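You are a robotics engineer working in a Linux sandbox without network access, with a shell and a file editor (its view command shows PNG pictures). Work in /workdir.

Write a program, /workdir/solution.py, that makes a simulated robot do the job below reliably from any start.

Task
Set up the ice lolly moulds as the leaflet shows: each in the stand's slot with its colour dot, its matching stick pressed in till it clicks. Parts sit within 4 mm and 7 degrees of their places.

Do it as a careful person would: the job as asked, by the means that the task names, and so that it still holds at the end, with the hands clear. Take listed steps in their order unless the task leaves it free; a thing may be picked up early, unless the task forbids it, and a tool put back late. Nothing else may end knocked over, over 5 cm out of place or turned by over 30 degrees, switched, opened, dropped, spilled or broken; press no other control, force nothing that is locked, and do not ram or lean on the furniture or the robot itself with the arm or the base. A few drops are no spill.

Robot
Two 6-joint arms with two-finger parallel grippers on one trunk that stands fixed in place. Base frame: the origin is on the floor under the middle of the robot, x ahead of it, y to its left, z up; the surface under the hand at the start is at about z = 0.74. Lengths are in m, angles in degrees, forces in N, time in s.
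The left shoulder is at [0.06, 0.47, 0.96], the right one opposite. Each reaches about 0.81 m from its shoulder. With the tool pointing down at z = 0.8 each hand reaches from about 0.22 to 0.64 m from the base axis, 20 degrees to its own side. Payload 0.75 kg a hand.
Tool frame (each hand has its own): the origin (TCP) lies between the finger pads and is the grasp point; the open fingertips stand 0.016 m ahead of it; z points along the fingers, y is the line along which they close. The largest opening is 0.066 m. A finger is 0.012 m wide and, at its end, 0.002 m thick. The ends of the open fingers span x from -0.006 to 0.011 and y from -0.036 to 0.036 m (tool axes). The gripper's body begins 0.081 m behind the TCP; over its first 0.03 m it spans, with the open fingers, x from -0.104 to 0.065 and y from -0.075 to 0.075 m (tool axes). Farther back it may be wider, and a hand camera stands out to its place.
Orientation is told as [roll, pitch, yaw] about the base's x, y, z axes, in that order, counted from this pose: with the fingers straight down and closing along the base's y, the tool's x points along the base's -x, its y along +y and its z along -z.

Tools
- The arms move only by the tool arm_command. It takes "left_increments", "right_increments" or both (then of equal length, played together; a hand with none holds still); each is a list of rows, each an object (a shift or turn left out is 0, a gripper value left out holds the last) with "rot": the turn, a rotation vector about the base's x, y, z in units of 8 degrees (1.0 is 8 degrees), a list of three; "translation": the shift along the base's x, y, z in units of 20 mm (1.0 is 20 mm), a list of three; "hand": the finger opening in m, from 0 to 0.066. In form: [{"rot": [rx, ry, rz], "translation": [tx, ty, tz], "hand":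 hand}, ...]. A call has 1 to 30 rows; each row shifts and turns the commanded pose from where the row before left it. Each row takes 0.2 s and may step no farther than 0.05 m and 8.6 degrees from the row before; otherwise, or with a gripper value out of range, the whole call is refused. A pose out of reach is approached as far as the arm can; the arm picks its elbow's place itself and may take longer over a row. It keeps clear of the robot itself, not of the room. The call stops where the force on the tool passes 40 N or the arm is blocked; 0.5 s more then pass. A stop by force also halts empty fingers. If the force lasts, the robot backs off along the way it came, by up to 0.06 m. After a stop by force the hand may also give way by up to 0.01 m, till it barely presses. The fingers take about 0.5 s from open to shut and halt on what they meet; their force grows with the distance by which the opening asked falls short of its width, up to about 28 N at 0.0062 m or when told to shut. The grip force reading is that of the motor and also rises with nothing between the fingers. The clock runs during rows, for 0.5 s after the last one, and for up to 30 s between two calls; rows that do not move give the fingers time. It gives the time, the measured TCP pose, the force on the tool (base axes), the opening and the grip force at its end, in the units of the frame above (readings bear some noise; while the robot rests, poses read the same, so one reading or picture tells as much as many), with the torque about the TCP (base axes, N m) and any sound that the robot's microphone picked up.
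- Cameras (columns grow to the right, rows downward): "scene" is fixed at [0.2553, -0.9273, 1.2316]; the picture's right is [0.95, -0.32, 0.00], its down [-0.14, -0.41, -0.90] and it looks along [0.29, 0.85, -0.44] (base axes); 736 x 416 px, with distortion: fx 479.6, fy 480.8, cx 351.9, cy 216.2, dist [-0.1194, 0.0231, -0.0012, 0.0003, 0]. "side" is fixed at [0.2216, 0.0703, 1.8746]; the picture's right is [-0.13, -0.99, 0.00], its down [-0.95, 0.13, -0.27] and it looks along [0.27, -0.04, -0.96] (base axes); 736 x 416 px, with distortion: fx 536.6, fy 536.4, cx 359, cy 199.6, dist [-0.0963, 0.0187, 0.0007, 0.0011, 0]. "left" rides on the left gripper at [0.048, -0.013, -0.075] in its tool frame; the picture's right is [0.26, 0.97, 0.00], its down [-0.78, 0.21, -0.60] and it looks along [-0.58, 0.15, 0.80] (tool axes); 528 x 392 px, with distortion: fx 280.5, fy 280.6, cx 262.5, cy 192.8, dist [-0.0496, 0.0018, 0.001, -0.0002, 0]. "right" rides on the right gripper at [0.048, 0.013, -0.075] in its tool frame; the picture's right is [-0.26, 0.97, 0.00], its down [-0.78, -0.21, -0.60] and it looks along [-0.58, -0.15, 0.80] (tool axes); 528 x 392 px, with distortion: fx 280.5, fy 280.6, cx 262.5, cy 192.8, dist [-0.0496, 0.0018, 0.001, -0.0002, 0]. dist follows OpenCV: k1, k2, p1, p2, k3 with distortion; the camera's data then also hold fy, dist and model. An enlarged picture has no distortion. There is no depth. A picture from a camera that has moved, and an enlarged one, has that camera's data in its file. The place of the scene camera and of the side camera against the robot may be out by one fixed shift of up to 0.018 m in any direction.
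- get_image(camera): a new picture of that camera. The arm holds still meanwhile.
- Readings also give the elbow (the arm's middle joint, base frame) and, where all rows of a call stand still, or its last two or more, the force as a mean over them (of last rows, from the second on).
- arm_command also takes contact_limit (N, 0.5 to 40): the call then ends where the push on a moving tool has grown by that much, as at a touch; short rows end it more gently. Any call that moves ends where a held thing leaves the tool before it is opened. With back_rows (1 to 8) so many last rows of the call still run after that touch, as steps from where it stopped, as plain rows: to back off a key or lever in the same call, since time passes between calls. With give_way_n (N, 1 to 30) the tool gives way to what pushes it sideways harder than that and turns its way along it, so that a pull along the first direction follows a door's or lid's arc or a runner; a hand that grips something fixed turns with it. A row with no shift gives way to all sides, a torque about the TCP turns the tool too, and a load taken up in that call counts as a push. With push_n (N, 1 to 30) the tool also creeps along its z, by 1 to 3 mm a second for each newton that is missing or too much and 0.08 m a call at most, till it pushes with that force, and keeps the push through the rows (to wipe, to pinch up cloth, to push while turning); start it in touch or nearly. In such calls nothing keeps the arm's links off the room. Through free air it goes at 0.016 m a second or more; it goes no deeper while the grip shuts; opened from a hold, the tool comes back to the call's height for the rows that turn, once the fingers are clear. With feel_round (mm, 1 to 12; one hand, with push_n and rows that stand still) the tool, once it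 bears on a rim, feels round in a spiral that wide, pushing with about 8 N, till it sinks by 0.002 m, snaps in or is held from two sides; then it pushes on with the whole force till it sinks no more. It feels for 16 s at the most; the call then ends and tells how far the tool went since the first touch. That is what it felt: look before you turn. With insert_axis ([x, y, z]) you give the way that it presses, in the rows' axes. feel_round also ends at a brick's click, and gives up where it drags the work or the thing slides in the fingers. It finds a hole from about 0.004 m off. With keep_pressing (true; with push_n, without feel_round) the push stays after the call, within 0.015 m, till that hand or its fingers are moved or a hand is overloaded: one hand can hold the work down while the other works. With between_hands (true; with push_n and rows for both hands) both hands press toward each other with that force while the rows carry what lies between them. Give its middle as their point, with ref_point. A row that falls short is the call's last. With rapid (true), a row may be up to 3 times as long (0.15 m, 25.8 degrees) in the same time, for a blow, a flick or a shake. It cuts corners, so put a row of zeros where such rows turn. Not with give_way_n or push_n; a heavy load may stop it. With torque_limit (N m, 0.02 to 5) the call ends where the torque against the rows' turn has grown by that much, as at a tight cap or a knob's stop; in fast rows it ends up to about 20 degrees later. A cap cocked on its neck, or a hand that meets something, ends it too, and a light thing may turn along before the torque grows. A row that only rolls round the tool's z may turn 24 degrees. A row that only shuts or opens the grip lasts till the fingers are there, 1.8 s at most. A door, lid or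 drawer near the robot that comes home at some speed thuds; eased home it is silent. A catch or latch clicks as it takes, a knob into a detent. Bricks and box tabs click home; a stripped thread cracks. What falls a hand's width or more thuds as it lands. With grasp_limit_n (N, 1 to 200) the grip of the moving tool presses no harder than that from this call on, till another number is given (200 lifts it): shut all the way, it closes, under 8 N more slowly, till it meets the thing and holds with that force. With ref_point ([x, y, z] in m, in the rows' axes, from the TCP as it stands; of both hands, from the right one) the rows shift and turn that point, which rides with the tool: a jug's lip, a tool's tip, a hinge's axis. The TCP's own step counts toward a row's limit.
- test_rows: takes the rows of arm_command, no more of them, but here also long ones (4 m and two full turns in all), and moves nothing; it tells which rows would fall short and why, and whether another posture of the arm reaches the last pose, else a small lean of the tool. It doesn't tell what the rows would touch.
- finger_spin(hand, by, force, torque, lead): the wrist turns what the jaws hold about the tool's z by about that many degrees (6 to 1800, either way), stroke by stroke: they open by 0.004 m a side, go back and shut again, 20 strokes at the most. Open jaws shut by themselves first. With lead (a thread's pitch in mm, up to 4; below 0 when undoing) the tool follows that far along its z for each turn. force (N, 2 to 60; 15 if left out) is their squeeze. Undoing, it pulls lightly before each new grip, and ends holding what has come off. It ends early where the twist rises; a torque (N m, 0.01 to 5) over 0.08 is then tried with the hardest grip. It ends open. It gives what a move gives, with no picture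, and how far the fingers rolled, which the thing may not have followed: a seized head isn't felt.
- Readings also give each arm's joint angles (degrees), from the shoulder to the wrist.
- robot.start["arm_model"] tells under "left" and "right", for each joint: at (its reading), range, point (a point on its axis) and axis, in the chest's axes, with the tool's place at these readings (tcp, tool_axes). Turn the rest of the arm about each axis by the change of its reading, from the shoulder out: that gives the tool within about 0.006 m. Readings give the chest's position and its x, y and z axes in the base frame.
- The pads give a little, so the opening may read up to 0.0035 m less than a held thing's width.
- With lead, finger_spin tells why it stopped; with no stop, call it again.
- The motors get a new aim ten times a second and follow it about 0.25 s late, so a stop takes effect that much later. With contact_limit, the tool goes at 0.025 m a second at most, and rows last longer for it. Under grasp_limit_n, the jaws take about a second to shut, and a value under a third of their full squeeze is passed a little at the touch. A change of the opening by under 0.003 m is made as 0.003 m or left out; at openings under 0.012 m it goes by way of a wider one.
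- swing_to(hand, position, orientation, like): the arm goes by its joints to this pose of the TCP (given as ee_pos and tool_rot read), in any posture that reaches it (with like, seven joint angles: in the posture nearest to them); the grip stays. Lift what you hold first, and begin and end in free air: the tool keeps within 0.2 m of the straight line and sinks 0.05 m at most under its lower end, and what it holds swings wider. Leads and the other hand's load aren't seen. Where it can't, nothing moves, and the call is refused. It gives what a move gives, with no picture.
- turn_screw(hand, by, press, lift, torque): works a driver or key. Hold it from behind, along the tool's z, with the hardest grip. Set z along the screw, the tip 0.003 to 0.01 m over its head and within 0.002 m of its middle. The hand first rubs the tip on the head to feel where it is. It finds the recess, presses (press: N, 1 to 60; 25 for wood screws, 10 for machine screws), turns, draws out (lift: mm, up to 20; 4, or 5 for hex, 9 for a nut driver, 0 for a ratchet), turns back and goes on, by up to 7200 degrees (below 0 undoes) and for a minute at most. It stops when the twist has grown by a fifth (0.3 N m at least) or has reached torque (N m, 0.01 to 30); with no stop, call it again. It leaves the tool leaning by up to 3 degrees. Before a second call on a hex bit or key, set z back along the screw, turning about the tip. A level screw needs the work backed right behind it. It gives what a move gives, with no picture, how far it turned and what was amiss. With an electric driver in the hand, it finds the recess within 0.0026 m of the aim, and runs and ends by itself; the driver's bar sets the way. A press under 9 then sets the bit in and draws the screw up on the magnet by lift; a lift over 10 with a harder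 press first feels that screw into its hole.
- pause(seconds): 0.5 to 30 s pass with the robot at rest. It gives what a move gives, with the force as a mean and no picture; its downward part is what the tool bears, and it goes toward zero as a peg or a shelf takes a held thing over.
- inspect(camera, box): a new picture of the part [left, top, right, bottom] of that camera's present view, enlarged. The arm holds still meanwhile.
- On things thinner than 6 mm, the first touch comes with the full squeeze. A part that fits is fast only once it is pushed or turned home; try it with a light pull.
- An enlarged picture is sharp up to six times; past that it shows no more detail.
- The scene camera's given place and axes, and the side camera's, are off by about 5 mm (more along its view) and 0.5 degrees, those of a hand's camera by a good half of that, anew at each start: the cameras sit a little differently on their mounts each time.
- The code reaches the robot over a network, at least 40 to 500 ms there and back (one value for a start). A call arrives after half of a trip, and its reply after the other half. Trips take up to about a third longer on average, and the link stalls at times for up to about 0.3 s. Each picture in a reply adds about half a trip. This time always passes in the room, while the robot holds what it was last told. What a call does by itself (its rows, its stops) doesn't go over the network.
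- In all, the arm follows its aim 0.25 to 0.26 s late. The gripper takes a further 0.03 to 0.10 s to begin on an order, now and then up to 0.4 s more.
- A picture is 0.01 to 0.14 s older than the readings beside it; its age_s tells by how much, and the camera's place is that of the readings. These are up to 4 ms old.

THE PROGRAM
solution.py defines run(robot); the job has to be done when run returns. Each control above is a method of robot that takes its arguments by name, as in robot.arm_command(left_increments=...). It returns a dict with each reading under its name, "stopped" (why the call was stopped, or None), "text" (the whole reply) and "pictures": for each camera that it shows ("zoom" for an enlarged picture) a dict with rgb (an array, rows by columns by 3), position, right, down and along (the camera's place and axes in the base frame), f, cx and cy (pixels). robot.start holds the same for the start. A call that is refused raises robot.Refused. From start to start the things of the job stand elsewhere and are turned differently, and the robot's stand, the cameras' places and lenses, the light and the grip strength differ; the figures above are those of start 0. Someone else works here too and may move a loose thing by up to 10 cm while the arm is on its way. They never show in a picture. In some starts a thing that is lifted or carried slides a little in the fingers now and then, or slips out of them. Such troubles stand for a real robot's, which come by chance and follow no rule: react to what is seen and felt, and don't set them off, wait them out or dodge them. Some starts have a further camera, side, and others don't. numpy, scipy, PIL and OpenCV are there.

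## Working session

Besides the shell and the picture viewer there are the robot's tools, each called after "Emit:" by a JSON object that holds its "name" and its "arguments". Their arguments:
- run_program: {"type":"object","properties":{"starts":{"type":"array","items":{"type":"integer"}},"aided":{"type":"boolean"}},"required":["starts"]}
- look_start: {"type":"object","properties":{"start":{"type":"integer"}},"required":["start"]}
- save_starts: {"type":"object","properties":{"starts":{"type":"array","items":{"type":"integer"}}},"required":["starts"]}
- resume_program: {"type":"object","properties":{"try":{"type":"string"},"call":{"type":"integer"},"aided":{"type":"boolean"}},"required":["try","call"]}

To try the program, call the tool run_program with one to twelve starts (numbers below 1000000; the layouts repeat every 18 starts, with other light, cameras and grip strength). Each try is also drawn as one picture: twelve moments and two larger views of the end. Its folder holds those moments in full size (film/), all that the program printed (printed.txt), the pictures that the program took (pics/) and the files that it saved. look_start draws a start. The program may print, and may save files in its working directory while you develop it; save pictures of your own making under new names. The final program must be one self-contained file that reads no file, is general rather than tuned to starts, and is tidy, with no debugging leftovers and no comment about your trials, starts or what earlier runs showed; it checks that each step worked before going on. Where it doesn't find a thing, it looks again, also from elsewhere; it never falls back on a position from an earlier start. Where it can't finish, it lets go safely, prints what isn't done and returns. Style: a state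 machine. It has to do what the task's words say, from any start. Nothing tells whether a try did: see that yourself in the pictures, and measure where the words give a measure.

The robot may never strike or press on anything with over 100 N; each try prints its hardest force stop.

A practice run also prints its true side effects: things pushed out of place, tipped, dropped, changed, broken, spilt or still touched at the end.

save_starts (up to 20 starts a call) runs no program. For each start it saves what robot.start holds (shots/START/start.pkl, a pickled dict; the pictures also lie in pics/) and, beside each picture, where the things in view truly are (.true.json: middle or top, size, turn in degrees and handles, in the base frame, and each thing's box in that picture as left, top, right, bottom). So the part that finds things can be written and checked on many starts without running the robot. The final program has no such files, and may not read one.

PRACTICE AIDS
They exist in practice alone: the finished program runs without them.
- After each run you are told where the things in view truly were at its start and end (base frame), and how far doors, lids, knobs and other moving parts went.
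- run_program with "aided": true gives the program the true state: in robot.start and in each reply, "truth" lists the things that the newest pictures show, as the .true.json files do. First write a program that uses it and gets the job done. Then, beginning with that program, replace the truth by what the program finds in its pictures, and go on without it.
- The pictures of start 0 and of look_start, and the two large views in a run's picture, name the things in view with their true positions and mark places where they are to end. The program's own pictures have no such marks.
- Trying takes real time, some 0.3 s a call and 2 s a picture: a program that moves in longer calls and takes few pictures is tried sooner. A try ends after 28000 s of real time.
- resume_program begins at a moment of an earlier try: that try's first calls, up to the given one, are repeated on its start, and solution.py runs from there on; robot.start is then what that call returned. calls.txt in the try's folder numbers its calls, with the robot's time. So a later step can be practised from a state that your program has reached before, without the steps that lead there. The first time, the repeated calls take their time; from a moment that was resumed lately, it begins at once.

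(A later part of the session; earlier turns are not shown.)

```bash
cd /workdir && cat parts/00_head.py parts/10_geometry.py parts/20_arm_model.py && cat t42.py
```

```text
"""Set up the ice lolly moulds: every mould into the slot with its dot, then every stick pressed home."""
import copy
import itertools
from dataclasses import dataclass, field

import cv2
import numpy as np
from scipy.optimize import least_squares
from scipy.spatial import ConvexHull
from scipy.spatial.transform import Rotation

MM = 1e-3
DEG = np.pi / 180
TABLE = 0.74
HANDS = ("left", "right")
OTHER = {"left": "right", "right": "left"}
SIDE = {"left": 1, "right": -1}
UP = np.array([0.0, 0.0, 1.0])


# ---------------------------------------------------------------- geometry

def about(axis, degrees):
    """Rotation (or a stack of them) about the base axis 0, 1 or 2."""
    angle = np.asarray(degrees, float) * DEG
    R = np.zeros(angle.shape + (3, 3))
    i, j = (axis + 1) % 3, (axis + 2) % 3
    R[..., axis, axis] = 1
    R[..., i, i] = R[..., j, j] = np.cos(angle)
    R[..., j, i] = np.sin(angle)
    R[..., i, j] = -np.sin(angle)
    return R


def pose(R=np.eye(3), p=(0, 0, 0)):
    R, p = np.asarray(R, float), np.asarray(p, float)
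    T = np.zeros(np.broadcast_shapes(R.shape[:-2], p.shape[:-1]) + (4, 4))
    T[..., :3, :3], T[..., :3, 3], T[..., 3, 3] = R, p, 1
    return T


def inverse(T):
    R = np.swapaxes(T[..., :3, :3], -1, -2)
    return pose(R, -(R @ T[..., :3, 3:])[..., 0])


def apply(T, points):
    return np.asarray(points) @ np.swapaxes(T[..., :3, :3], -1, -2) + T[..., None, :3, 3]


def shifted(T, by):
    return pose(T[..., :3, :3], T[..., :3, 3] + by)


def nudged(T, step):
    """T shifted by step[:3] (mm) and turned about its own origin by step[3:] (degrees), in base axes."""
    turn = cv2.Rodrigues(np.asarray(step[3:], float) * DEG)[0]
    return pose(turn @ T[:3, :3], T[:3, 3] + np.asarray(step[:3]) * MM)


def difference(A, B):
    """The step that nudges B onto A."""
    turn = Rotation.from_matrix(A[:3, :3] @ B[:3, :3].T).as_rotvec()
    return np.r_[(A[:3, 3] - B[:3, 3]) / MM, turn / DEG]


def apart(A, B):
    """Distance (mm) and angle (degrees) between two poses."""
    step = difference(A, B)
    return np.linalg.norm(step[:3]), np.linalg.norm(step[3:])


def between(A, B, share):
    return nudged(A, difference(B, A) * share)


def unit(v):
    return v / np.maximum(np.linalg.norm(v, axis=-1, keepdims=True), 1e-12)


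def heading(v):
    return np.arctan2(v[..., 1], v[..., 0]) / DEG


def levelled(T, height):
    return pose(about(2, heading(T[:, 0])), (T[0, 3], T[1, 3], height))


def wrapped(degrees):
    return (degrees + 180) % 360 - 180


def belief(shift, turn, axes=np.eye(3), lever=np.zeros(3)):
    """Information matrix of a pose known to within shift (mm) and turn (degrees) along the given axes.
    The shift is that of the point at lever from the pose's origin."""
    information, carry = np.zeros((6, 6)), np.eye(6)
    information[:3, :3] = axes / np.square(shift) @ axes.T
    information[3:, 3:] = axes / np.square(turn) @ axes.T
    carry[:3, 3:] = np.cross(np.eye(3), lever).T * DEG / MM
    return carry.T @ information @ carry


# ---------------------------------------------------------------- the arms' build

UPPER_ARM, UPPER_ARM_BEND = np.hypot(0.30, 0.06), np.arctan2(0.06, 0.30) / DEG
FOREARM, TOOL_LENGTH = 0.30, 0.1997
JOINT_GIVE = np.array([0.13, 0.22, 0.13, 0.75, 0.65, 0.0])  # degrees per N m
POINTING_DOWN = np.diag([-1.0, 1, -1])
WRIST_TO_TOOL = about(1, 90)
WIDE_OPEN = 0.066


def shoulder(hand):
    return np.array([0.06, 0.47 * SIDE[hand], 0.96])


def aim(azimuth, lean, roll=0):
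    """Tool leaning from straight down toward the azimuth; at roll 0 the camera is on its under side."""
    return about(2, azimuth) @ about(1, -np.asarray(lean)) @ POINTING_DOWN @ about(2, roll)


def links(hand, q):
    """Elbow, wrist, tool pose and the six joint axes for joint angles q (degrees, may be a stack)."""
    q, sign = np.moveaxis(np.asarray(q, float), -1, 0), -SIDE[hand]
    swivel = about(2, sign * q[0])
    elbow = shoulder(hand) + (swivel @ about(1, q[1] + UPPER_ARM_BEND))[..., 2] * UPPER_ARM
    forearm = swivel @ about(1, q[1] + q[2] - 90)
    wrist = elbow + forearm[..., 0] * FOREARM
    rolled = forearm @ about(0, sign * q[3])
    R = rolled @ about(1, q[4]) @ about(0, sign * q[5]) @ WRIST_TO_TOOL
    axes = (sign * swivel[..., 2], swivel[..., 1], swivel[..., 1], sign * forearm[..., 0], rolled[..., 1],
            sign * R[..., 2])
    return elbow, wrist, pose(R, wrist + TOOL_LENGTH * R[..., 2]), axes


def tool_pose(hand, q):
    return links(hand, q)[2]


def joints_for(hand, T, bend=1):
    """Joint angles for tool poses with the wrist bent the given way; NaN where out of reach."""
    sign = -SIDE[hand]
    wrist = T[..., :3, 3] - TOOL_LENGTH * T[..., :3, 2] - shoulder(hand)
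    reach = np.linalg.norm(wrist, axis=-1)
    swivel, rise = heading(wrist), np.arcsin(wrist[..., 2] / reach) / DEG
    with np.errstate(invalid="ignore"):
        at_shoulder = np.arccos((UPPER_ARM ** 2 + reach ** 2 - FOREARM ** 2) / (2 * UPPER_ARM * reach)) / DEG
        at_wrist = np.arccos((FOREARM ** 2 + reach ** 2 - UPPER_ARM ** 2) / (2 * FOREARM * reach)) / DEG
    forearm = about(2, swivel) @ about(1, at_wrist - rise)
    M = np.swapaxes(forearm, -1, -2) @ T[..., :3, :3] @ WRIST_TO_TOOL.T
    return np.stack([sign * swivel, 90 - rise - at_shoulder - UPPER_ARM_BEND,
                     at_shoulder + at_wrist + UPPER_ARM_BEND,
                     sign * np.arctan2(bend * M[..., 1, 0], -bend * M[..., 2, 0]) / DEG,
                     bend * np.arccos(np.clip(M[..., 0, 0], -1, 1)) / DEG,
                     sign * np.arctan2(bend * M[..., 0, 1], bend * M[..., 0, 2]) / DEG], -1)


def joints_near(hand, T, q):
    options = [joints_for(hand, T, bend) for bend in (1, -1)]
    return min(options, key=lambda option: np.abs(option - q).max())


def joint_load(hand, q, weights):
    """Torque (N m) on each joint from downward forces: (newtons, last joint that bears it, where it acts)."""
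    elbow, wrist, _, axes = links(hand, q)
    origins = (shoulder(hand), shoulder(hand), elbow, wrist, wrist, wrist)
    return np.stack([sum((np.cross(centre - origins[j], -force * UP) * axes[j]).sum(-1)
                         for force, last, centre in weights if last >= j) for j in range(6)], -1)


def gravity_load(hand, q):
    elbow, wrist, tool, _ = links(hand, q)
    return joint_load(hand, q, ((7.85, 1, 0.3 * shoulder(hand) + 0.7 * elbow), (5.9, 2, 0.45 * elbow + 0.55 * wrist),
                                (8.8, 5, wrist + tool[..., :3, :3] @ [-0.008, 0, 0.09])))


def friction_band(hand, q):
    """Middle and half width (degrees) of the band by which each joint may trail its command."""
    load = gravity_load(hand, q)
    return (np.array([0, -0.2, -0.3, 0, 0, 0]) - load * [0, 0.162, 0, 0.5, 0.4, 0],
            np.array([0.17, 0.5, 0.5, 0.18, 0.24, 0.22]) + np.abs(load) * [0, 0.096, 0, 0.3, 0, 0])


def read_pose(reply, hand):
    turn = Rotation.from_euler("xyz", reply[hand + "_tool_rot"], degrees=True).as_matrix()
    return pose(turn @ POINTING_DOWN, reply[hand + "_ee_pos"])


def read_joints(reply, hand):
    return np.delete(np.array(reply[hand + "_joint angles"], float), 2)
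from off import *
d,LOG,C=load_run(sys.argv[1]); job=load_state(d,int(sys.argv[2])); w=job.world; p=w.parts[sys.argv[3],sys.argv[4]]; P=Planner(w,job.arms)
print(est(p.T),'leaflet',est(w.leaflet),[(est(T),(h*1e3).round()) for T,h in w.heaps]); o=P.outlook(p)
for name,b in (('all',w.boxes(p)),('fixtures',w.fixtures()),('no leaflet',w.fixtures()[:-1]+w.boxes(p)[len(w.fixtures()):]),('none',[])):
    r=P.pick(p,o,b); print(name,r and f"{r.arm.hand} {r.grasp.feature} c{r.cost:.1f} g{r.grasp.cost:.1f} wl{lean_of(r.T):.0f} w{r.grasp.width/MM:.0f} {r.arm.joints(r.T)}")
ims=[]
for i in range(1,50):
    if LOG[i][0]=='get_image':
        s=shot_at(job,LOG,i)
        if s.shows(p.T[:3,3],20): ims.append(overlay(s,[(p.kind,p.T)],s.silhouette([box_corners(*w.fixtures()[-1])]),str(i)))
montage(ims[:3],3)
```

```bash
cd /workdir && cat parts/50_arm.py parts/75_travel.py
```

```text
# ---------------------------------------------------------------- calibrated arms

class Setback(Exception):
    """A step did not work; the state machine tries it anew."""


class Stopped(Setback):
    """A move ended early: on a touch, or because the held part left the fingers."""


class Arm:
    """One arm. Poses given and returned are true ones; joint angles are those that the motors read."""

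    ERROR_SPREAD = np.array([1.5, 1, 1, 2.5, 2, 3, 4, 4, 3, 0.4, 0.4, 0.7, 0.7, 0.7, 0.3, 0.3, 0.3])

    def __init__(self, robot, hand):
        self.robot, self.hand = robot, hand
        self.given_mount = inverse(read_pose(robot.start, hand)) @ camera_pose(robot.start["pictures"][hand])
        self.mount, self.mount_shifts = self.given_mount, []
        self.errors = np.zeros(len(self.ERROR_SPREAD))
        self.gains = np.ones(3)
        self.command = self.held = self.in_hand = None
        self.heard_click = False
        self.eye = Shot(robot.start["pictures"][hand])
        self.take(robot.start)

    def take(self, reply):
        self.reply = reply
        self.q = joints_near(self.hand, read_pose(reply, self.hand), read_joints(reply, self.hand))
        if np.isnan(self.q).any():
            self.q = read_joints(reply, self.hand)
        self.opening = reply[self.hand + "_opening"]
        self.heard_click |= any(sound in str(reply.get("heard")) for sound in ("snap", "click"))

    def footing(self, errors):
        base = pose(p=shoulder(self.hand))
        return nudged(base, np.r_[errors[6:11], 0]) @ inverse(base)

    def pose_at(self, q, errors=None):
        errors = self.errors if errors is None else errors
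        return self.footing(errors) @ tool_pose(self.hand, q + errors[:6])

    def joints(self, T):
        return joints_for(self.hand, inverse(self.footing(self.errors)) @ T) - self.errors[:6]

    def camera_at(self, q, errors=None):
        errors = self.errors if errors is None else errors
        return self.pose_at(q, errors) @ nudged(np.eye(4), errors[11:]) @ self.mount

    @property
    def T(self):
        return self.pose_at(self.q)

    def look(self, picture=None):
        """A picture from the hand's camera; with empty, wide open fingers it also refines the camera's mount."""
        picture = picture or self.robot.get_image(camera=self.hand)["pictures"][self.hand]
        shot = Shot(picture, self.gains)
        q = joints_near(self.hand, shot.T @ inverse(self.given_mount), self.q)
        self.q = self.q if np.isnan(q).any() else q
        if len(self.mount_shifts) < 5 and self.opening > WIDE_OPEN - 0.001:
            shot.T = self.given_mount
            fit = finger_fit(shot, WIDE_OPEN)
            if fit.support > 80:
                self.mount_shifts.append(difference(fit.T, np.eye(4)))
                self.mount = inverse(nudged(np.eye(4), np.median(self.mount_shifts, 0))) @ self.given_mount
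        shot.T, shot.arm, shot.q = self.camera_at(self.q), self, self.q
        shot.screens = [faces(apply(self.T, finger)) for finger in fingers(self.opening)]
        shot.alike = grown(shot.silhouette(fingers(self.opening), self.T), 2) & (shot.value < 0.5)
        shot.blind |= shot.alike & (shot.saturation < 0.4)
        return shot

    def sees(self, q, points, opening):
        """For each posture, which of the points the camera has in view past the fingers and their load."""
        eye = self.eye
        eye.T = inverse(self.T) @ self.camera_at(self.q)
        cover = eye.silhouette(fingers(opening))
        if self.held:
            cover |= eye.silhouette(SOLIDS[self.held.kind], self.in_hand)
        points = apply(inverse(self.pose_at(q)), points)
        hidden = sample(grown(cover, 8).astype(np.float32), eye.project(points)) > 0.5
        return eye.shows(points, 12) & ~hidden

    def balance(self, shots, white=None):
        shots = [shot for shot in shots if shot.arm is self]
        self.gains = white_balance(shots, white, self.gains)
        for shot in shots:
            blind = shot.blind
            shot.develop(self.gains)
            shot.blind |= blind

    def fix_command(self):
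        """Make the commanded pose a known one, without moving."""
        q = self.q + friction_band(self.hand, self.q)[0]
        T = tool_pose(self.hand, q)
        angles = Rotation.from_matrix(T[:3, :3] @ POINTING_DOWN).as_euler("xyz", degrees=True)
        self.take(self.robot.swing_to(hand=self.hand, position=T[:3, 3].tolist(), orientation=angles.tolist(),
                                      like=np.insert(q, 2, 0).tolist()))
        self.command = T

    def rows_to(self, q):
        """Rows that take the commanded pose to these commanded joint angles."""
        target = tool_pose(self.hand, q)
        step, self.command = difference(target, self.command), target
        count = int(max(np.linalg.norm(step[:3]) / 48, np.linalg.norm(step[3:]) / 8.4)) + 1
        return [{"translation": (step[:3] / count / 20).tolist(), "rot": (step[3:] / count / 8).tolist()}] * count

    def play(self, rows, **options):
        for first in range(0, len(rows), 30):
            self.take(self.robot.arm_command(**{self.hand + "_increments": rows[first:first + 30]}, **options))
            if self.reply["stopped"] or "out of reach" in self.reply["text"]:
                self.command = None
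                raise Stopped(self.reply["stopped"] or "a pose was out of reach")

    def follow(self, legs, opening=None, **options):
        """Go through stacks of joint angles, each joint commanded ahead by what its friction holds it back."""
        if self.command is None:
            self.fix_command()
        rows, last = [], self.q
        for leg in legs:
            way = np.clip(np.diff(np.vstack([last, leg]), axis=0) * len(leg) / 0.12, -1, 1)
            middle, half = friction_band(self.hand, leg)
            rows += [row for q in leg + middle + half * way for row in self.rows_to(q)] + [{}]
            last = leg[-1]
        if opening is not None:
            rows[0] = dict(rows[0], hand=float(opening))
        self.play(rows + [{}], **options)

    def line(self, A, B, step=10):
        """Joint angles along the straight way between two poses, step mm apart."""
        distance, angle = apart(A, B)
        count = int(max(distance / step, angle / 5)) + 1
        return self.joints(np.array([between(A, B, (k + 1) / count) for k in range(count)]))

    def glide(self, *poses, step=10, **options):
        legs = [self.line(A, B, step) for A, B in zip((self.T,) + poses, poses)]
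        if any(np.isnan(leg).any() for leg in legs):
            raise Stopped("out of reach")
        self.follow(legs, **options)

    def trim(self, q, share):
        """The arm was sent to q through free air: allow from now on for that share of what it has missed by."""
        miss = difference(tool_pose(self.hand, self.q), tool_pose(self.hand, q))
        self.command = nudged(self.command, share * np.clip(miss, [-3] * 3 + [-1] * 3, [3] * 3 + [1] * 3))

    def ease_to(self, T, away=UP):
        """Come to T from that direction in stages, so that no joint has to turn back; anew if it ends off to a side."""
        for within in (1.3, 1.8, np.inf):
            self.glide(shifted(T, 0.016 * away))
            for stage in (shifted(T, 0.007 * away), T):
                self.glide(stage, step=5)
                self.trim(self.joints(stage), 0.45)
            if np.linalg.norm(np.cross(difference(self.T, T)[:3], away)) < within:
                return

    def settle(self, T):
        for within in (1.5, 2.0):
            if apart(self.T, T)[0] > within:
                self.glide(T)
                self.trim(self.joints(T), 0.45)

    def grip(self, opening, force=200):
        self.play([{"hand": float(min(opening, WIDE_OPEN))}, {}], grasp_limit_n=force)

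    def press(self, T, force):
        """Command the arm beyond the pose T by what its soft joints need to press down there with that force."""
        q = self.joints(T)
        self.follow([(q + JOINT_GIVE * joint_load(self.hand, q, [(force, 5, T[:3, 3])]))[None]])

    def relax(self):
        """Take the command back to where the arm is, so that it stops pushing."""
        if self.command is None:
            self.fix_command()
        else:
            self.play(self.rows_to(self.q + friction_band(self.hand, self.q)[0]) + [{}])

    def hold(self, part, T):
        """Note that the fingers have shut on a part that was at pose T; they turn its nearest face flat."""
        in_hand, hinge = inverse(self.T) @ T, pose(p=PINCH)
        face = max((sign * in_hand[:3, axis] for axis in (0, 1) for sign in (1, -1)), key=lambda normal: normal[1])
        turn = unit(np.cross(face, [0, 1, 0])) * np.arccos(min(face[1], 1)) / DEG
        self.held, self.in_hand = part, nudged(hinge, np.r_[0, 0, 0, turn]) @ inverse(hinge) @ in_hand
        self.in_hand[1, 3] = 0


def calibrate(arms, shots, order, stand):
    """Find the arms' errors and the stand's pose together, from the shots that show the stand. Gives that pose."""
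    arms, size, slack = list(arms), len(Arm.ERROR_SPREAD), np.diag([0.5] * 3 + [0.2] * 3) ** 2

    def view_in(shot, prior, wide):
        fit = stand_fit(shot, order, stand, prior, wide)
        information = fit.information @ np.linalg.inv(np.eye(6) + slack @ fit.information)
        values, vectors = np.linalg.eigh((information + information.T) / 2)
        return shot.q, inverse(shot.T) @ fit.T, (vectors * np.sqrt(np.abs(values))).T * (fit.support >= 70)

    def stand_at(x):
        return pose(about(2, x[-1]), (*x[-3:-1] * MM, STAND_TOP))

    def misfit(x, views):
        terms, wanted = [x[:2 * size] / np.tile(Arm.ERROR_SPREAD, 2)], stand_at(x)
        for arm, errors, (q, seen, weights) in zip(arms, x[:2 * size].reshape(2, -1), views):
            found = arm.camera_at(q, errors) @ seen
            turn = Rotation.from_matrix(found[:, :3, :3] @ wanted[:3, :3].T).as_rotvec()
            error = (weights @ np.c_[(found[:, :3, 3] - wanted[:3, 3]) / MM, turn / DEG][..., None])[..., 0]
            terms.append((error / (1 + np.square(error).sum(1, keepdims=True) / 12) ** 0.25).ravel())
        return np.concatenate(terms)

    for prior, wide in ((belief([25] * 3, [3] * 3), True), (belief([4] * 3, [1] * 3), False)):
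        views = [[view_in(shot, prior, wide) for shot in shots
                  if shot.arm is arm and shot.shows(apply(stand, DOTS)).sum() >= 2] for arm in arms]
        if not all(views):
            raise Setback("one hand has not seen the stand")
        start = np.concatenate([arm.errors for arm in arms] + [stand[:2, 3] / MM, [heading(stand[:, 0])]])
        x = least_squares(misfit, start, max_nfev=25, args=([list(map(np.array, zip(*own))) for own in views],)).x
        stand = stand_at(x)
        for arm, errors in zip(arms, x[:2 * size].reshape(2, -1)):
            arm.errors = errors
        for shot in shots:
            shot.T = shot.arm.camera_at(shot.q)
    return stand


# ---------------------------------------------------------------- getting about

def home_of(arm):
    return arm.joints(pose(aim(-20 * SIDE[arm.hand], 20), (0.33, 0.40 * SIDE[arm.hand], 1.05)))


def joint_leg(arm, start, end):
    """Joint angles on the straight way between two postures, about one row apart."""
    tools = arm.pose_at(np.linspace(start, end, 9))
    steps = np.array([apart(A, B) for A, B in zip(tools, tools[1:])]).max(0) * 8
    count = int(max(steps[0] / (30 if arm.held else 40), steps[1] / 7.5, np.abs(end - start).max() / 9)) + 1
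    return np.linspace(start, end, count + 1)[1:]


def sight_line(arm, R):
    """The direction in which the hand's camera sees past its fingertips when the tool is turned by R."""
    return R @ arm.mount[:3, :3] @ unit(np.array([0, -0.4, 1]))


class Navigator:
    """Finds and follows ways through free air."""

    def __init__(self, world, arms):
        self.world, self.arms = world, arms

    def gaps(self, arm, q, opening=None):
        """Gap between the arm at joint angles q and everything else, the other arm included."""
        balls, other = arm_balls(arm, q, opening), self.arms[OTHER[arm.hand]]
        gaps = clearance(balls, self.world.boxes(arm.held, other.held), TABLE, 0.04)
        near = np.linalg.norm(arm.pose_at(q)[..., :3, 3] - other.T[:3, 3], axis=-1) < 0.55
        if near.any():
            gaps[near] = np.minimum(gaps[near], gap_between(balls[near][..., ::2, :], arm_balls(other, other.q)[::2]))
        return gaps

    def exits(self, arm, q):
        """Postures through which the arm might leave this one."""
        T = arm.pose_at(q)
        inward = unit((shoulder(arm.hand) - T[:3, 3]) * [1, 1, 0])
        poses = [shifted(T, 0.05 * UP), shifted(backed(T, 0.06), 0.02 * UP), shifted(T, 0.12 * UP + 0.02 * inward),
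                 shifted(backed(T, 0.07), 0.09 * UP), shifted(T, 0.2 * UP + 0.08 * inward)]
        options = arm.joints(np.array(poses))
        return [q] + [option for option in options if np.isfinite(strain(option)) and np.abs(option - q).max() < 70]

    def route(self, arm, goal, opening):
        """Legs that keep clear of what is known, and high over the table where they are far from both ends."""
        def room_at(q):
            return np.array([self.gaps(arm, q, opening), clearance(arm_balls(arm, q, opening), [], TABLE, 1) / 3])

        ends = np.array([arm.q, goal])
        room_at_ends, places, spare = room_at(ends), arm.pose_at(ends)[:, :3, 3], {}

        def room(start, end):
            key = (start.tobytes(), end.tobytes())
            if key not in spare:
                q = np.linspace(start, end, 2 * len(joint_leg(arm, start, end)) + 3)
                away = np.linalg.norm(arm.pose_at(q)[:, None, :3, 3] - places, axis=-1)
                wanted = np.minimum((room_at_ends[:, None] - 0.003 + 0.12 * away).min(-1), 0.025)
                spare[key] = (room_at(q) - wanted).min()
            return spare[key]

        ways = [[arm.q, out, *via, into, goal] for via in ([], [home_of(arm)])
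                for out in self.exits(arm, arm.q) for into in self.exits(arm, goal)]
        ways = [[(a, b) for a, b in zip(way, way[1:]) if a is not b] for way in ways]
        ways.sort(key=lambda way: sum(np.abs(b - a).max() + 5 for a, b in way))
        for tolerance in (0, 0.005, 0.012):
            for way in ways:
                if all(room(a, b) > -tolerance for a, b in way):
                    return [joint_leg(arm, a, b) for a, b in way]
        raise Setback(f"the {arm.hand} arm finds no free way")

    def travel(self, arm, goal, opening=None):
        """Go to a posture or a tool pose."""
        goal = arm.joints(goal) if goal.ndim == 2 else goal
        if np.isnan(goal).any():
            raise Setback(f"the {arm.hand} arm cannot reach there")
        arm.follow(self.route(arm, goal, opening), opening)
        arm.trim(goal, 0.4)

    def make_room_for(self, arm):
        self.park(self.arms[OTHER[arm.hand]])

    def park(self, arm):
        if np.abs(arm.q - home_of(arm)).max() > 6:
            self.travel(arm, home_of(arm))

    def vantage(self, arm, T, points, opening, part):
        """A free posture near the tool pose T from which the camera looks down on the most of the points."""
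        across = np.arange(-0.06, 0.061, 0.02)
        offsets = np.array(list(itertools.product(across, across, (0, 0.025, 0.05))))
        turns = np.array([(0, 0), (0, 20), (0, -20), (0, 40), (0, -40), (20, 0), (-20, 0)])
        tools = T @ pose(about(0, turns[:, 0]) @ about(1, turns[:, 1]))
        q = arm.joints(shifted(tools[:, None], offsets))
        costs = 0.05 * strain(q) + 2.5 * np.linalg.norm(offsets, axis=1) + 0.005 * np.abs(turns).sum(1)[:, None]
        q, costs = q[np.isfinite(costs)], costs[np.isfinite(costs)]
        if not len(q):
            raise Setback(f"the {arm.hand} arm cannot reach there")
        eyes = arm.camera_at(q)[:, :3, 3]
        clear = arm.sees(q, points, opening) & ~blocked(eyes, points, self.world.boxes(part, arm.held))
        merit = (clear * ramp(unit(eyes[:, None] - points)[..., 2], 0.35, 0.7)).mean(1) - costs
        return q[np.argmax(merit + 100 * np.minimum(self.gaps(arm, q, opening), 0.012))]

    def viewpoints(self, arm, target):
        """Free postures from which the hand's camera has the target above its fingertips: postures, eyes, costs."""
        toward, distances = heading(target - shoulder(arm.hand)), np.array([0.19, 0.24, 0.30])
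        R = np.array([aim(toward + swing, lean, roll) for swing in range(-75, 76, 25) for lean in range(0, 71, 14)
                      for roll in range(-135, 136, 45)])
        eyes = target - distances[:, None, None] * sight_line(arm, R)
        q = arm.joints(pose(R, eyes - R @ arm.mount[:3, 3])).reshape(-1, 6)
        costs = strain(q) + np.abs(q - arm.q).max(-1) / 150 + 0.4 * np.repeat(np.arange(len(distances)), len(R))
        able = np.isfinite(costs)
        q, eyes, costs = q[able], eyes.reshape(-1, 3)[able], costs[able]
        costs += 6 * blocked(eyes, target + np.vstack([circle(0.015, 4), circle(0.04, 8)]), self.world.fixtures()).mean(1)
        free = (self.gaps(arm, q, WIDE_OPEN) > 0.03) & (arm.pose_at(q)[:, 2, 3] > TABLE + 0.07)
        return q[free], eyes[free], costs[free]
```

```bash
cd /workdir && cat parts/90_job.py
```

```text
# ---------------------------------------------------------------- the job

SQUEEZE = {"top": 14, "middle": 14, "flange": 20, "blade": 20, "handle": 200}
PRESS_FORCES = (4, 8, 12, 16, 21, 27, 34)
PATIENCE = 7
# Heights over its place at which a part is about to enter, and at which it has.
GATE = {"mould": 0.043, "stick": 0.012}
INSIDE = {"mould": 0.030, "stick": 0.0015}
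# Sideways steps with which a part is tried again where it lands on the edge.
HOPS = np.vstack([np.zeros(3), circle(0.002, 4), circle(0.0035, 8)[1::2]])


class Job:
    """The state machine: each state is a method that does one step, checks it and gives the next state."""

    def __init__(self, robot):
        self.robot, self.world = robot, World()
        self.arms = {hand: Arm(robot, hand) for hand in HANDS}
        self.navigator = Navigator(self.world, self.arms)
        self.scout = Scout(self.world, self.arms, self.navigator)
        self.planner = self.part = self.arm = self.outlook = self.reach = self.target = None
        self.errands, self.setbacks, self.checks = [], 0, 0

    def run(self):
        state = self.survey
        while state:
            try:
                state = state()
            except (Setback, self.robot.Refused, ValueError, np.linalg.LinAlgError) as trouble:
                state = self.after(trouble, state)

    def after(self, trouble, state):
        """The state that follows a failed one."""
        print(f"{self.part or 'job'}, {state.__name__}: {trouble}")
        if self.part:
            self.part.setbacks += 1
        if not self.part or state == self.recover:
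            self.setbacks += 1
        if state == self.finish:
            return self.report
        return self.recover if self.setbacks < PATIENCE else self.finish

    def due(self):
        """The parts that are left of the first unfinished step, those that gave little trouble first."""
        for step in self.world.steps():
            left = [part for part in step if not part.seated and part.setbacks < PATIENCE
                    and (part.kind == "mould" or self.world.partner(part).seated)]
            if left:
                return sorted(left, key=lambda part: part.setbacks // 3)
        return []

    def may_seat(self, part):
        return part in self.due() and part not in self.errands

    def plan(self, part):
        self.part, self.outlook = part, self.planner.outlook(part, self.may_seat(part))
        self.reach = self.planner.pick(part, self.outlook, self.world.boxes(part))
        return self.reach and self.reach.cost < HOPELESS

    def crooked(self, part):
        rim = pose(p=(0, 0, {"mould": 0.0375, "stick": 0.005}[part.kind]))
        distance, angle = mismatch(part.T @ rim, self.world.goal(part) @ rim)
        return distance > 3.5 or angle > 5.5

    def tool_for(self, T):
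        """The tool pose, near the present one, that brings the held part to pose T."""
        return like(T, self.arm.T @ self.arm.in_hand) @ inverse(self.arm.in_hand)

    def check_grip(self, shot):
        before = self.arm.in_hand
        if not self.scout.seen_in_hand(shot, self.arm) or mismatch(before, self.arm.in_hand)[1] > 12:
            raise Setback("it has shifted in the fingers")

    def marks(self, part):
        """Points that a picture should show to tell where the part's place in the stand is."""
        world, slot = self.world, self.world.order.index(part.colour)
        dots = apply(world.stand, DOTS[max(slot - 1, 0):slot + 2])
        if part.seated:
            return np.vstack([corners("seated " + part.kind, world.goal(part)), dots])
        return np.vstack([apply(world.goal(part), ring(15, 23, 0, 8)), dots, dots, dots])

    # ---- states

    def survey(self):
        self.scout.survey()
        self.planner = Planner(self.world, self.arms)
        self.errands = self.planner.hemmed_in()
        return self.choose

    def choose(self):
        """Find missing parts, then fetch those that would get hemmed in, then follow the leaflet."""
        for self.part in self.world.parts.values():
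            if self.part.T is None and self.part.setbacks < PATIENCE:
                return self.search
        self.errands = [part for part in self.errands if part.T is not None and part.setbacks < 3]
        due = self.due()
        if not due:
            self.part = None
            return self.check
        if any(self.plan(part) for part in self.errands + due):
            return self.approach
        self.part = part = due[0]
        self.errands = [other for other in self.world.loose() if other is not part and not other.stops
                        and min(apart(other.T, T)[0] for T in (part.T, self.world.goal(part))) < 120]
        if not self.errands:
            part.lose(part.T)
        raise Setback("there is no way to take it")

    def search(self):
        if not self.scout.locate(self.part):
            self.part.setbacks += 2
            raise Setback("it is not to be seen")
        return self.choose

    def approach(self):
        """Take a good look at the part, then bring the open fingers in front of it."""
        part, self.arm = self.part, self.reach.arm
        self.navigator.make_room_for(self.arm)
        shot = self.scout.view_of(self.arm, part, corners(part.kind, part.T), self.reach.off())
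        if not self.scout.recognised(shot, part):
            part.lose(part.T)
            raise Setback("it does not lie as expected")
        part.studied = False
        self.reach = self.planner.pick(part, self.outlook, self.world.boxes(part), [self.arm.hand])
        if not self.reach:
            raise Setback("this hand cannot take it")
        self.navigator.travel(self.arm, self.reach.off(), self.reach.opening)
        return self.grasp

    def grasp(self):
        arm, part, reach, planned = self.arm, self.part, self.reach, self.part.T
        if not self.scout.still_there(arm.look(), part):
            part.lose(part.T)
            raise Setback("it has been moved")
        reach.T = part.T @ inverse(planned) @ reach.T
        arm.glide(reach.off(0.035))
        arm.ease_to(reach.T, reach.away)
        arm.settle(reach.T)
        self.shut_on(arm, part.T, reach.grasp)
        arm.glide(*self.planner.way_out(arm))
        return self.carry

    def shut_on(self, arm, T, grasp):
        """Shut the fingers on the part at pose T and check that they meet something of its width."""
        arm.grip(0, SQUEEZE[grasp.feature])
        thickness = next(feature[4] for feature in FEATURES[self.part.kind] if feature[0] == grasp.feature) * MM
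        if not max(thickness - 0.006, 0.0005) < arm.opening < grasp.width + 0.008:
            raise Setback("the fingers have not got it")
        arm.hold(self.part, T)

    def carry(self):
        """See how the part lies in the fingers and choose where it goes next."""
        arm, part, planner = self.arm, self.part, self.planner
        if not self.scout.seen_in_hand(arm.look(), arm):
            if arm.opening < 0.0005:
                raise Setback("it has left the fingers")
            if not self.scout.seen_in_hand(self.scout.view(arm, home_of(arm)), arm):
                return self.put_back
        if self.navigator.gaps(arm, arm.q[None])[0] < 0.002:
            arm.glide(*planner.way_out(arm))
        grasp, outlook = grasp_of(arm), self.outlook
        costs = planner.lay_costs(arm, part, outlook.stops, grasp)[..., 0] + np.minimum(outlook.lying, HOPELESS)[:, None]
        stop, turn = best_of(costs)
        options = [(costs[stop, turn], self.set_down, outlook.stops[stop] @ HALF_TURN[turn] @ grasp.T[0])]
        if self.may_seat(part):
            costs = planner.seat_costs(arm, part, grasp)[:, 0]
            options.append((costs.min(), self.aim, self.world.goal(part) @ HALF_TURN[costs.argmin()] @ grasp.T[0]))
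            if grasp.feature[0] == "blade":
                cost, *meeting = planner.meeting(arm)
                options.append((cost, self.hand_over, meeting))
        cost, state, self.target = min(options, key=lambda option: option[0])
        return state if np.isfinite(cost) else self.put_back

    def set_down(self):
        arm, part, stop = self.arm, self.part, self.target @ self.arm.in_hand
        self.navigator.make_room_for(arm)
        self.navigator.travel(arm, shifted(self.target, 0.03 * UP))
        self.check_grip(arm.look())
        part.stops += 1
        part.setbacks += part.stops > 2
        self.errands = [other for other in self.errands if other is not part]
        return self.leave(self.tool_for(stop))

    def put_back(self):
        """With nowhere to take the part in this grasp, lower it as it is onto a free place and start afresh."""
        arm, part = self.arm, self.part
        part.setbacks += 1
        turns = (about(2, np.arange(0, 360, 30)) @ (arm.T @ arm.in_hand)[:3, :3])[:, None]
        poses = resting(part.kind, turns, np.unique(self.outlook.stops[:, :3, 3] * [1, 1, 0], axis=0)).reshape(-1, 4, 4)
        poses = np.vstack([shifted(poses, height * UP) for height in (0, 0.015, 0.03)])
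        costs = self.planner.lay_costs(arm, part, poses, grasp_of(arm))[:, 0, 0] + 200 * poses[:, 2, 3]
        self.navigator.make_room_for(arm)
        self.navigator.travel(arm, shifted(poses[costs.argmin()], 0.03 * UP) @ inverse(arm.in_hand))
        self.leave(self.tool_for(poses[costs.argmin()]))
        part.lose(part.T)
        return self.choose

    def leave(self, T):
        """Lower the tool to T, let go and back off."""
        arm = self.arm
        arm.glide(shifted(T, 0.001 * UP), step=6)
        self.part.T, arm.held = arm.T @ arm.in_hand, None
        arm.grip(arm.opening + PLAY)
        arm.glide(backed(arm.T))
        return self.choose

    def hand_over(self):
        """Hold the stick out by its blade; the other hand takes it by its handle."""
        giver, taker, (meeting, take) = self.arm, self.arms[OTHER[self.arm.hand]], self.target
        grasp = self.planner.takes[np.argmin([mismatch(inverse(take) @ T, np.eye(4))[1] for T in self.planner.takes.T])]

        def taking(short):
            T = backed(giver.T @ giver.in_hand @ take, np.array([[short], [0]]))
            balls = arm_balls(taker, taker.joints(T), grasp.opening())
            if not (clearance(balls, self.world.boxes(self.part)).min() > 0.005 and gap_between(
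                    balls, placed(giver.T, hand_balls(giver.hand, giver.opening))).min() > 0):
                raise Setback("it lies badly for the other hand")
            return T[0]

        self.navigator.park(taker)
        self.navigator.travel(giver, meeting)
        self.scout.seen_in_hand(giver.look(), giver)
        self.navigator.travel(taker, taking(0.08), grasp.opening())
        for short, spread in ((0.035, 5), (0.016, 3)):
            if not self.scout.seen_in_hand(taker.look(), giver, ([spread] * 3, [spread] * 3)):
                raise Setback("the taking hand does not see it")
            taker.glide(taking(short))
        taker.ease_to(taking(0), -taker.T[:3, 2])
        self.shut_on(taker, giver.T @ giver.in_hand, grasp)
        self.arm, giver.held = taker, None
        giver.grip(giver.opening + PLAY)
        giver.glide(backed(giver.T, 0.06))
        taker.take(giver.reply)
        return self.carry

    def aim(self):
        """Hold the part over the stand where both it and its place can be seen, then right over its place."""
        arm, part, world = self.arm, self.part, self.world
        mould, height = world.parts["mould", part.colour], ENTRY[part.kind]
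        self.navigator.make_room_for(arm)
        shot = self.scout.view_of(arm, mould, self.marks(mould), shifted(self.target, (height + 0.01) * UP))
        stand_seen = self.scout.stand_seen(shot)
        self.check_grip(shot)
        if part is mould and not stand_seen:
            self.scout.find_stand()
        elif part is not mould and not self.scout.seen_in_slot(shot, mould):
            self.scout.confirm(mould)
        self.target = world.goal(part)
        if part is not mould:
            rim = apply(mould.T, RIM).mean(0)
            self.target = pose(about(2, heading(mould.T[:, 0])), rim - FLANGE.mean(0))
        self.navigator.make_room_for(arm)
        self.navigator.travel(arm, shifted(self.tool_for(self.target), height * UP))
        return self.insert

    def insert(self):
        """Lower the part into its place. Where it lands on the edge, lift it and try a little to the side."""
        arm, kind = self.arm, self.part.kind
        self.check_grip(arm.look())
        arm.heard_click, aimed = False, self.target
        arm.glide(shifted(self.tool_for(aimed), ENTRY[kind] * UP))
        for hop in HOPS:
            self.target = shifted(aimed, hop)
            T = self.tool_for(self.target)
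            arm.ease_to(shifted(T, GATE[kind] * UP))
            arm.glide(shifted(T, INSIDE[kind] * UP), step=4)
            if arm.heard_click or arm.T[2, 3] < T[2, 3] + INSIDE[kind] + 0.004:
                return self.press if kind == "stick" else self.lower
            arm.glide(shifted(T, (GATE[kind] + 0.016) * UP))
            self.check_grip(arm.look())
        raise Setback("it does not go in")

    def lower(self):
        T = self.tool_for(self.target)
        self.arm.glide(shifted(T, 0.001 * UP), step=6)
        if self.arm.T[2, 3] > T[2, 3] + 0.007:
            raise Setback("it does not go down")
        return self.release

    def press(self):
        """Press the stick down harder and harder until it clicks."""
        arm, T = self.arm, self.tool_for(self.target)
        for force in PRESS_FORCES:
            if not arm.heard_click:
                try:
                    arm.press(T, force)
                except Stopped:
                    break
        if not arm.heard_click:
            raise Setback("it does not click")
        return self.release

    def release(self):
        arm = self.arm
        arm.relax()
        self.part.T, arm.held = arm.T @ arm.in_hand, None
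        arm.grip(arm.opening + SEAT_PLAY + 0.001)
        arm.glide(backed(arm.T))
        return self.verify

    def verify(self):
        """See that the part is in its place and upright."""
        arm, part = self.arm, self.part
        part.seated = True
        shot = self.scout.view_of(arm, part, self.marks(part), shifted(arm.T, 0.02 * UP))
        if not (self.scout.stand_seen(shot) and self.scout.seen_in_slot(shot, part)):
            self.scout.confirm(part)
        if self.crooked(part) and part.setbacks < PATIENCE:
            part.setbacks += 1
            return self.straighten
        return self.choose

    def straighten(self):
        """Take hold of a part that is crooked in the stand and set it upright."""
        part, world, planner = self.part, self.world, self.planner
        grasps = planner.square[part.kind]
        costs = np.array([planner.seat_costs(arm, part, grasps) + planner.lay_costs(
            arm, part, like(part.T, world.goal(part))[None], grasps, SEAT_PLAY)[0] for arm in self.arms.values()])
        hand, turn, k = best_of(costs)
        if not np.isfinite(costs.min()):
            raise Setback("no hand gets at it")
        self.arm = arm = self.arms[HANDS[hand]]

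        def taking():
            return like(part.T, world.goal(part)) @ HALF_TURN[turn] @ grasps.T[k]

        self.navigator.make_room_for(arm)
        shot = self.scout.view_of(arm, part, self.marks(part), backed(taking()))
        self.scout.stand_seen(shot)
        if not self.scout.seen_in_slot(shot, part):
            return self.verify
        self.navigator.travel(arm, backed(taking()), planner.widest(arm, part, taking(), grasps[k]))
        arm.ease_to(taking(), -taking()[:3, 2])
        self.shut_on(arm, part.T, grasps[k])
        self.target = world.goal(part)
        arm.glide(shifted(arm.T, 0.003 * UP), shifted(self.tool_for(self.target), 0.005 * UP), step=3)
        arm.settle(shifted(self.tool_for(self.target), 0.005 * UP))
        return self.lower

    def recover(self):
        """See what the hands hold after a setback, get them into free air and go on."""
        reply = self.robot.pause(seconds=1.0)
        for arm in self.arms.values():
            arm.take(reply)
            if arm.held and (arm.opening < 0.0005 or (
                    reply[arm.hand + "_finger_force"] < 2 and not self.scout.seen_in_hand(arm.look(), arm))):
                arm.held.lose(arm.T)
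                arm.held = None
        for arm in sorted(self.arms.values(), key=lambda arm: arm.held is not None):
            if self.navigator.gaps(arm, arm.q[None])[0] < 0.01:
                arm.relax()
                if arm.held:
                    arm.glide(*self.planner.way_out(arm))
                else:
                    arm.grip(arm.opening + PLAY)
                    arm.glide(backed(arm.T))
        for self.arm in self.arms.values():
            if self.arm.held:
                return self.carry
        return self.choose if self.planner else self.survey

    def check(self):
        """Look over the finished stand with each hand and straighten what has been pushed crooked."""
        self.checks += 1
        for self.arm, colours in zip(self.arms.values(), (self.world.order[:3], self.world.order[3:])):
            shots = self.scout.stand_views(self.arm, self.world.stand[:3, 3])
            for colour in colours:
                mould, stick = (self.world.parts[kind, colour] for kind in SOLIDS)
                part, verdicts = stick if stick.seated else mould, []
                for shot in shots if part.seated else ():
                    if self.scout.stand_seen(shot) and self.scout.seen_in_slot(shot, part):
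                        verdicts.append(self.crooked(part))
                if part.seated and 2 * sum(verdicts) >= len(verdicts) and self.checks < PATIENCE:
                    self.part = part
                    return self.straighten
        return self.finish

    def finish(self):
        """Leave whatever is still held on the table and take both hands clear."""
        for self.arm in self.arms.values():
            if self.arm.held:
                self.part = self.arm.held
                self.put_back()
        for arm in self.arms.values():
            self.navigator.park(arm)
        return self.report

    def report(self):
        left = [str(part) for part in self.world.parts.values() if not part.seated or self.crooked(part)]
        print("Not done: " + ", ".join(left) if left else "All six moulds and sticks are in place.")


def run(robot):
    Job(robot).run()
```

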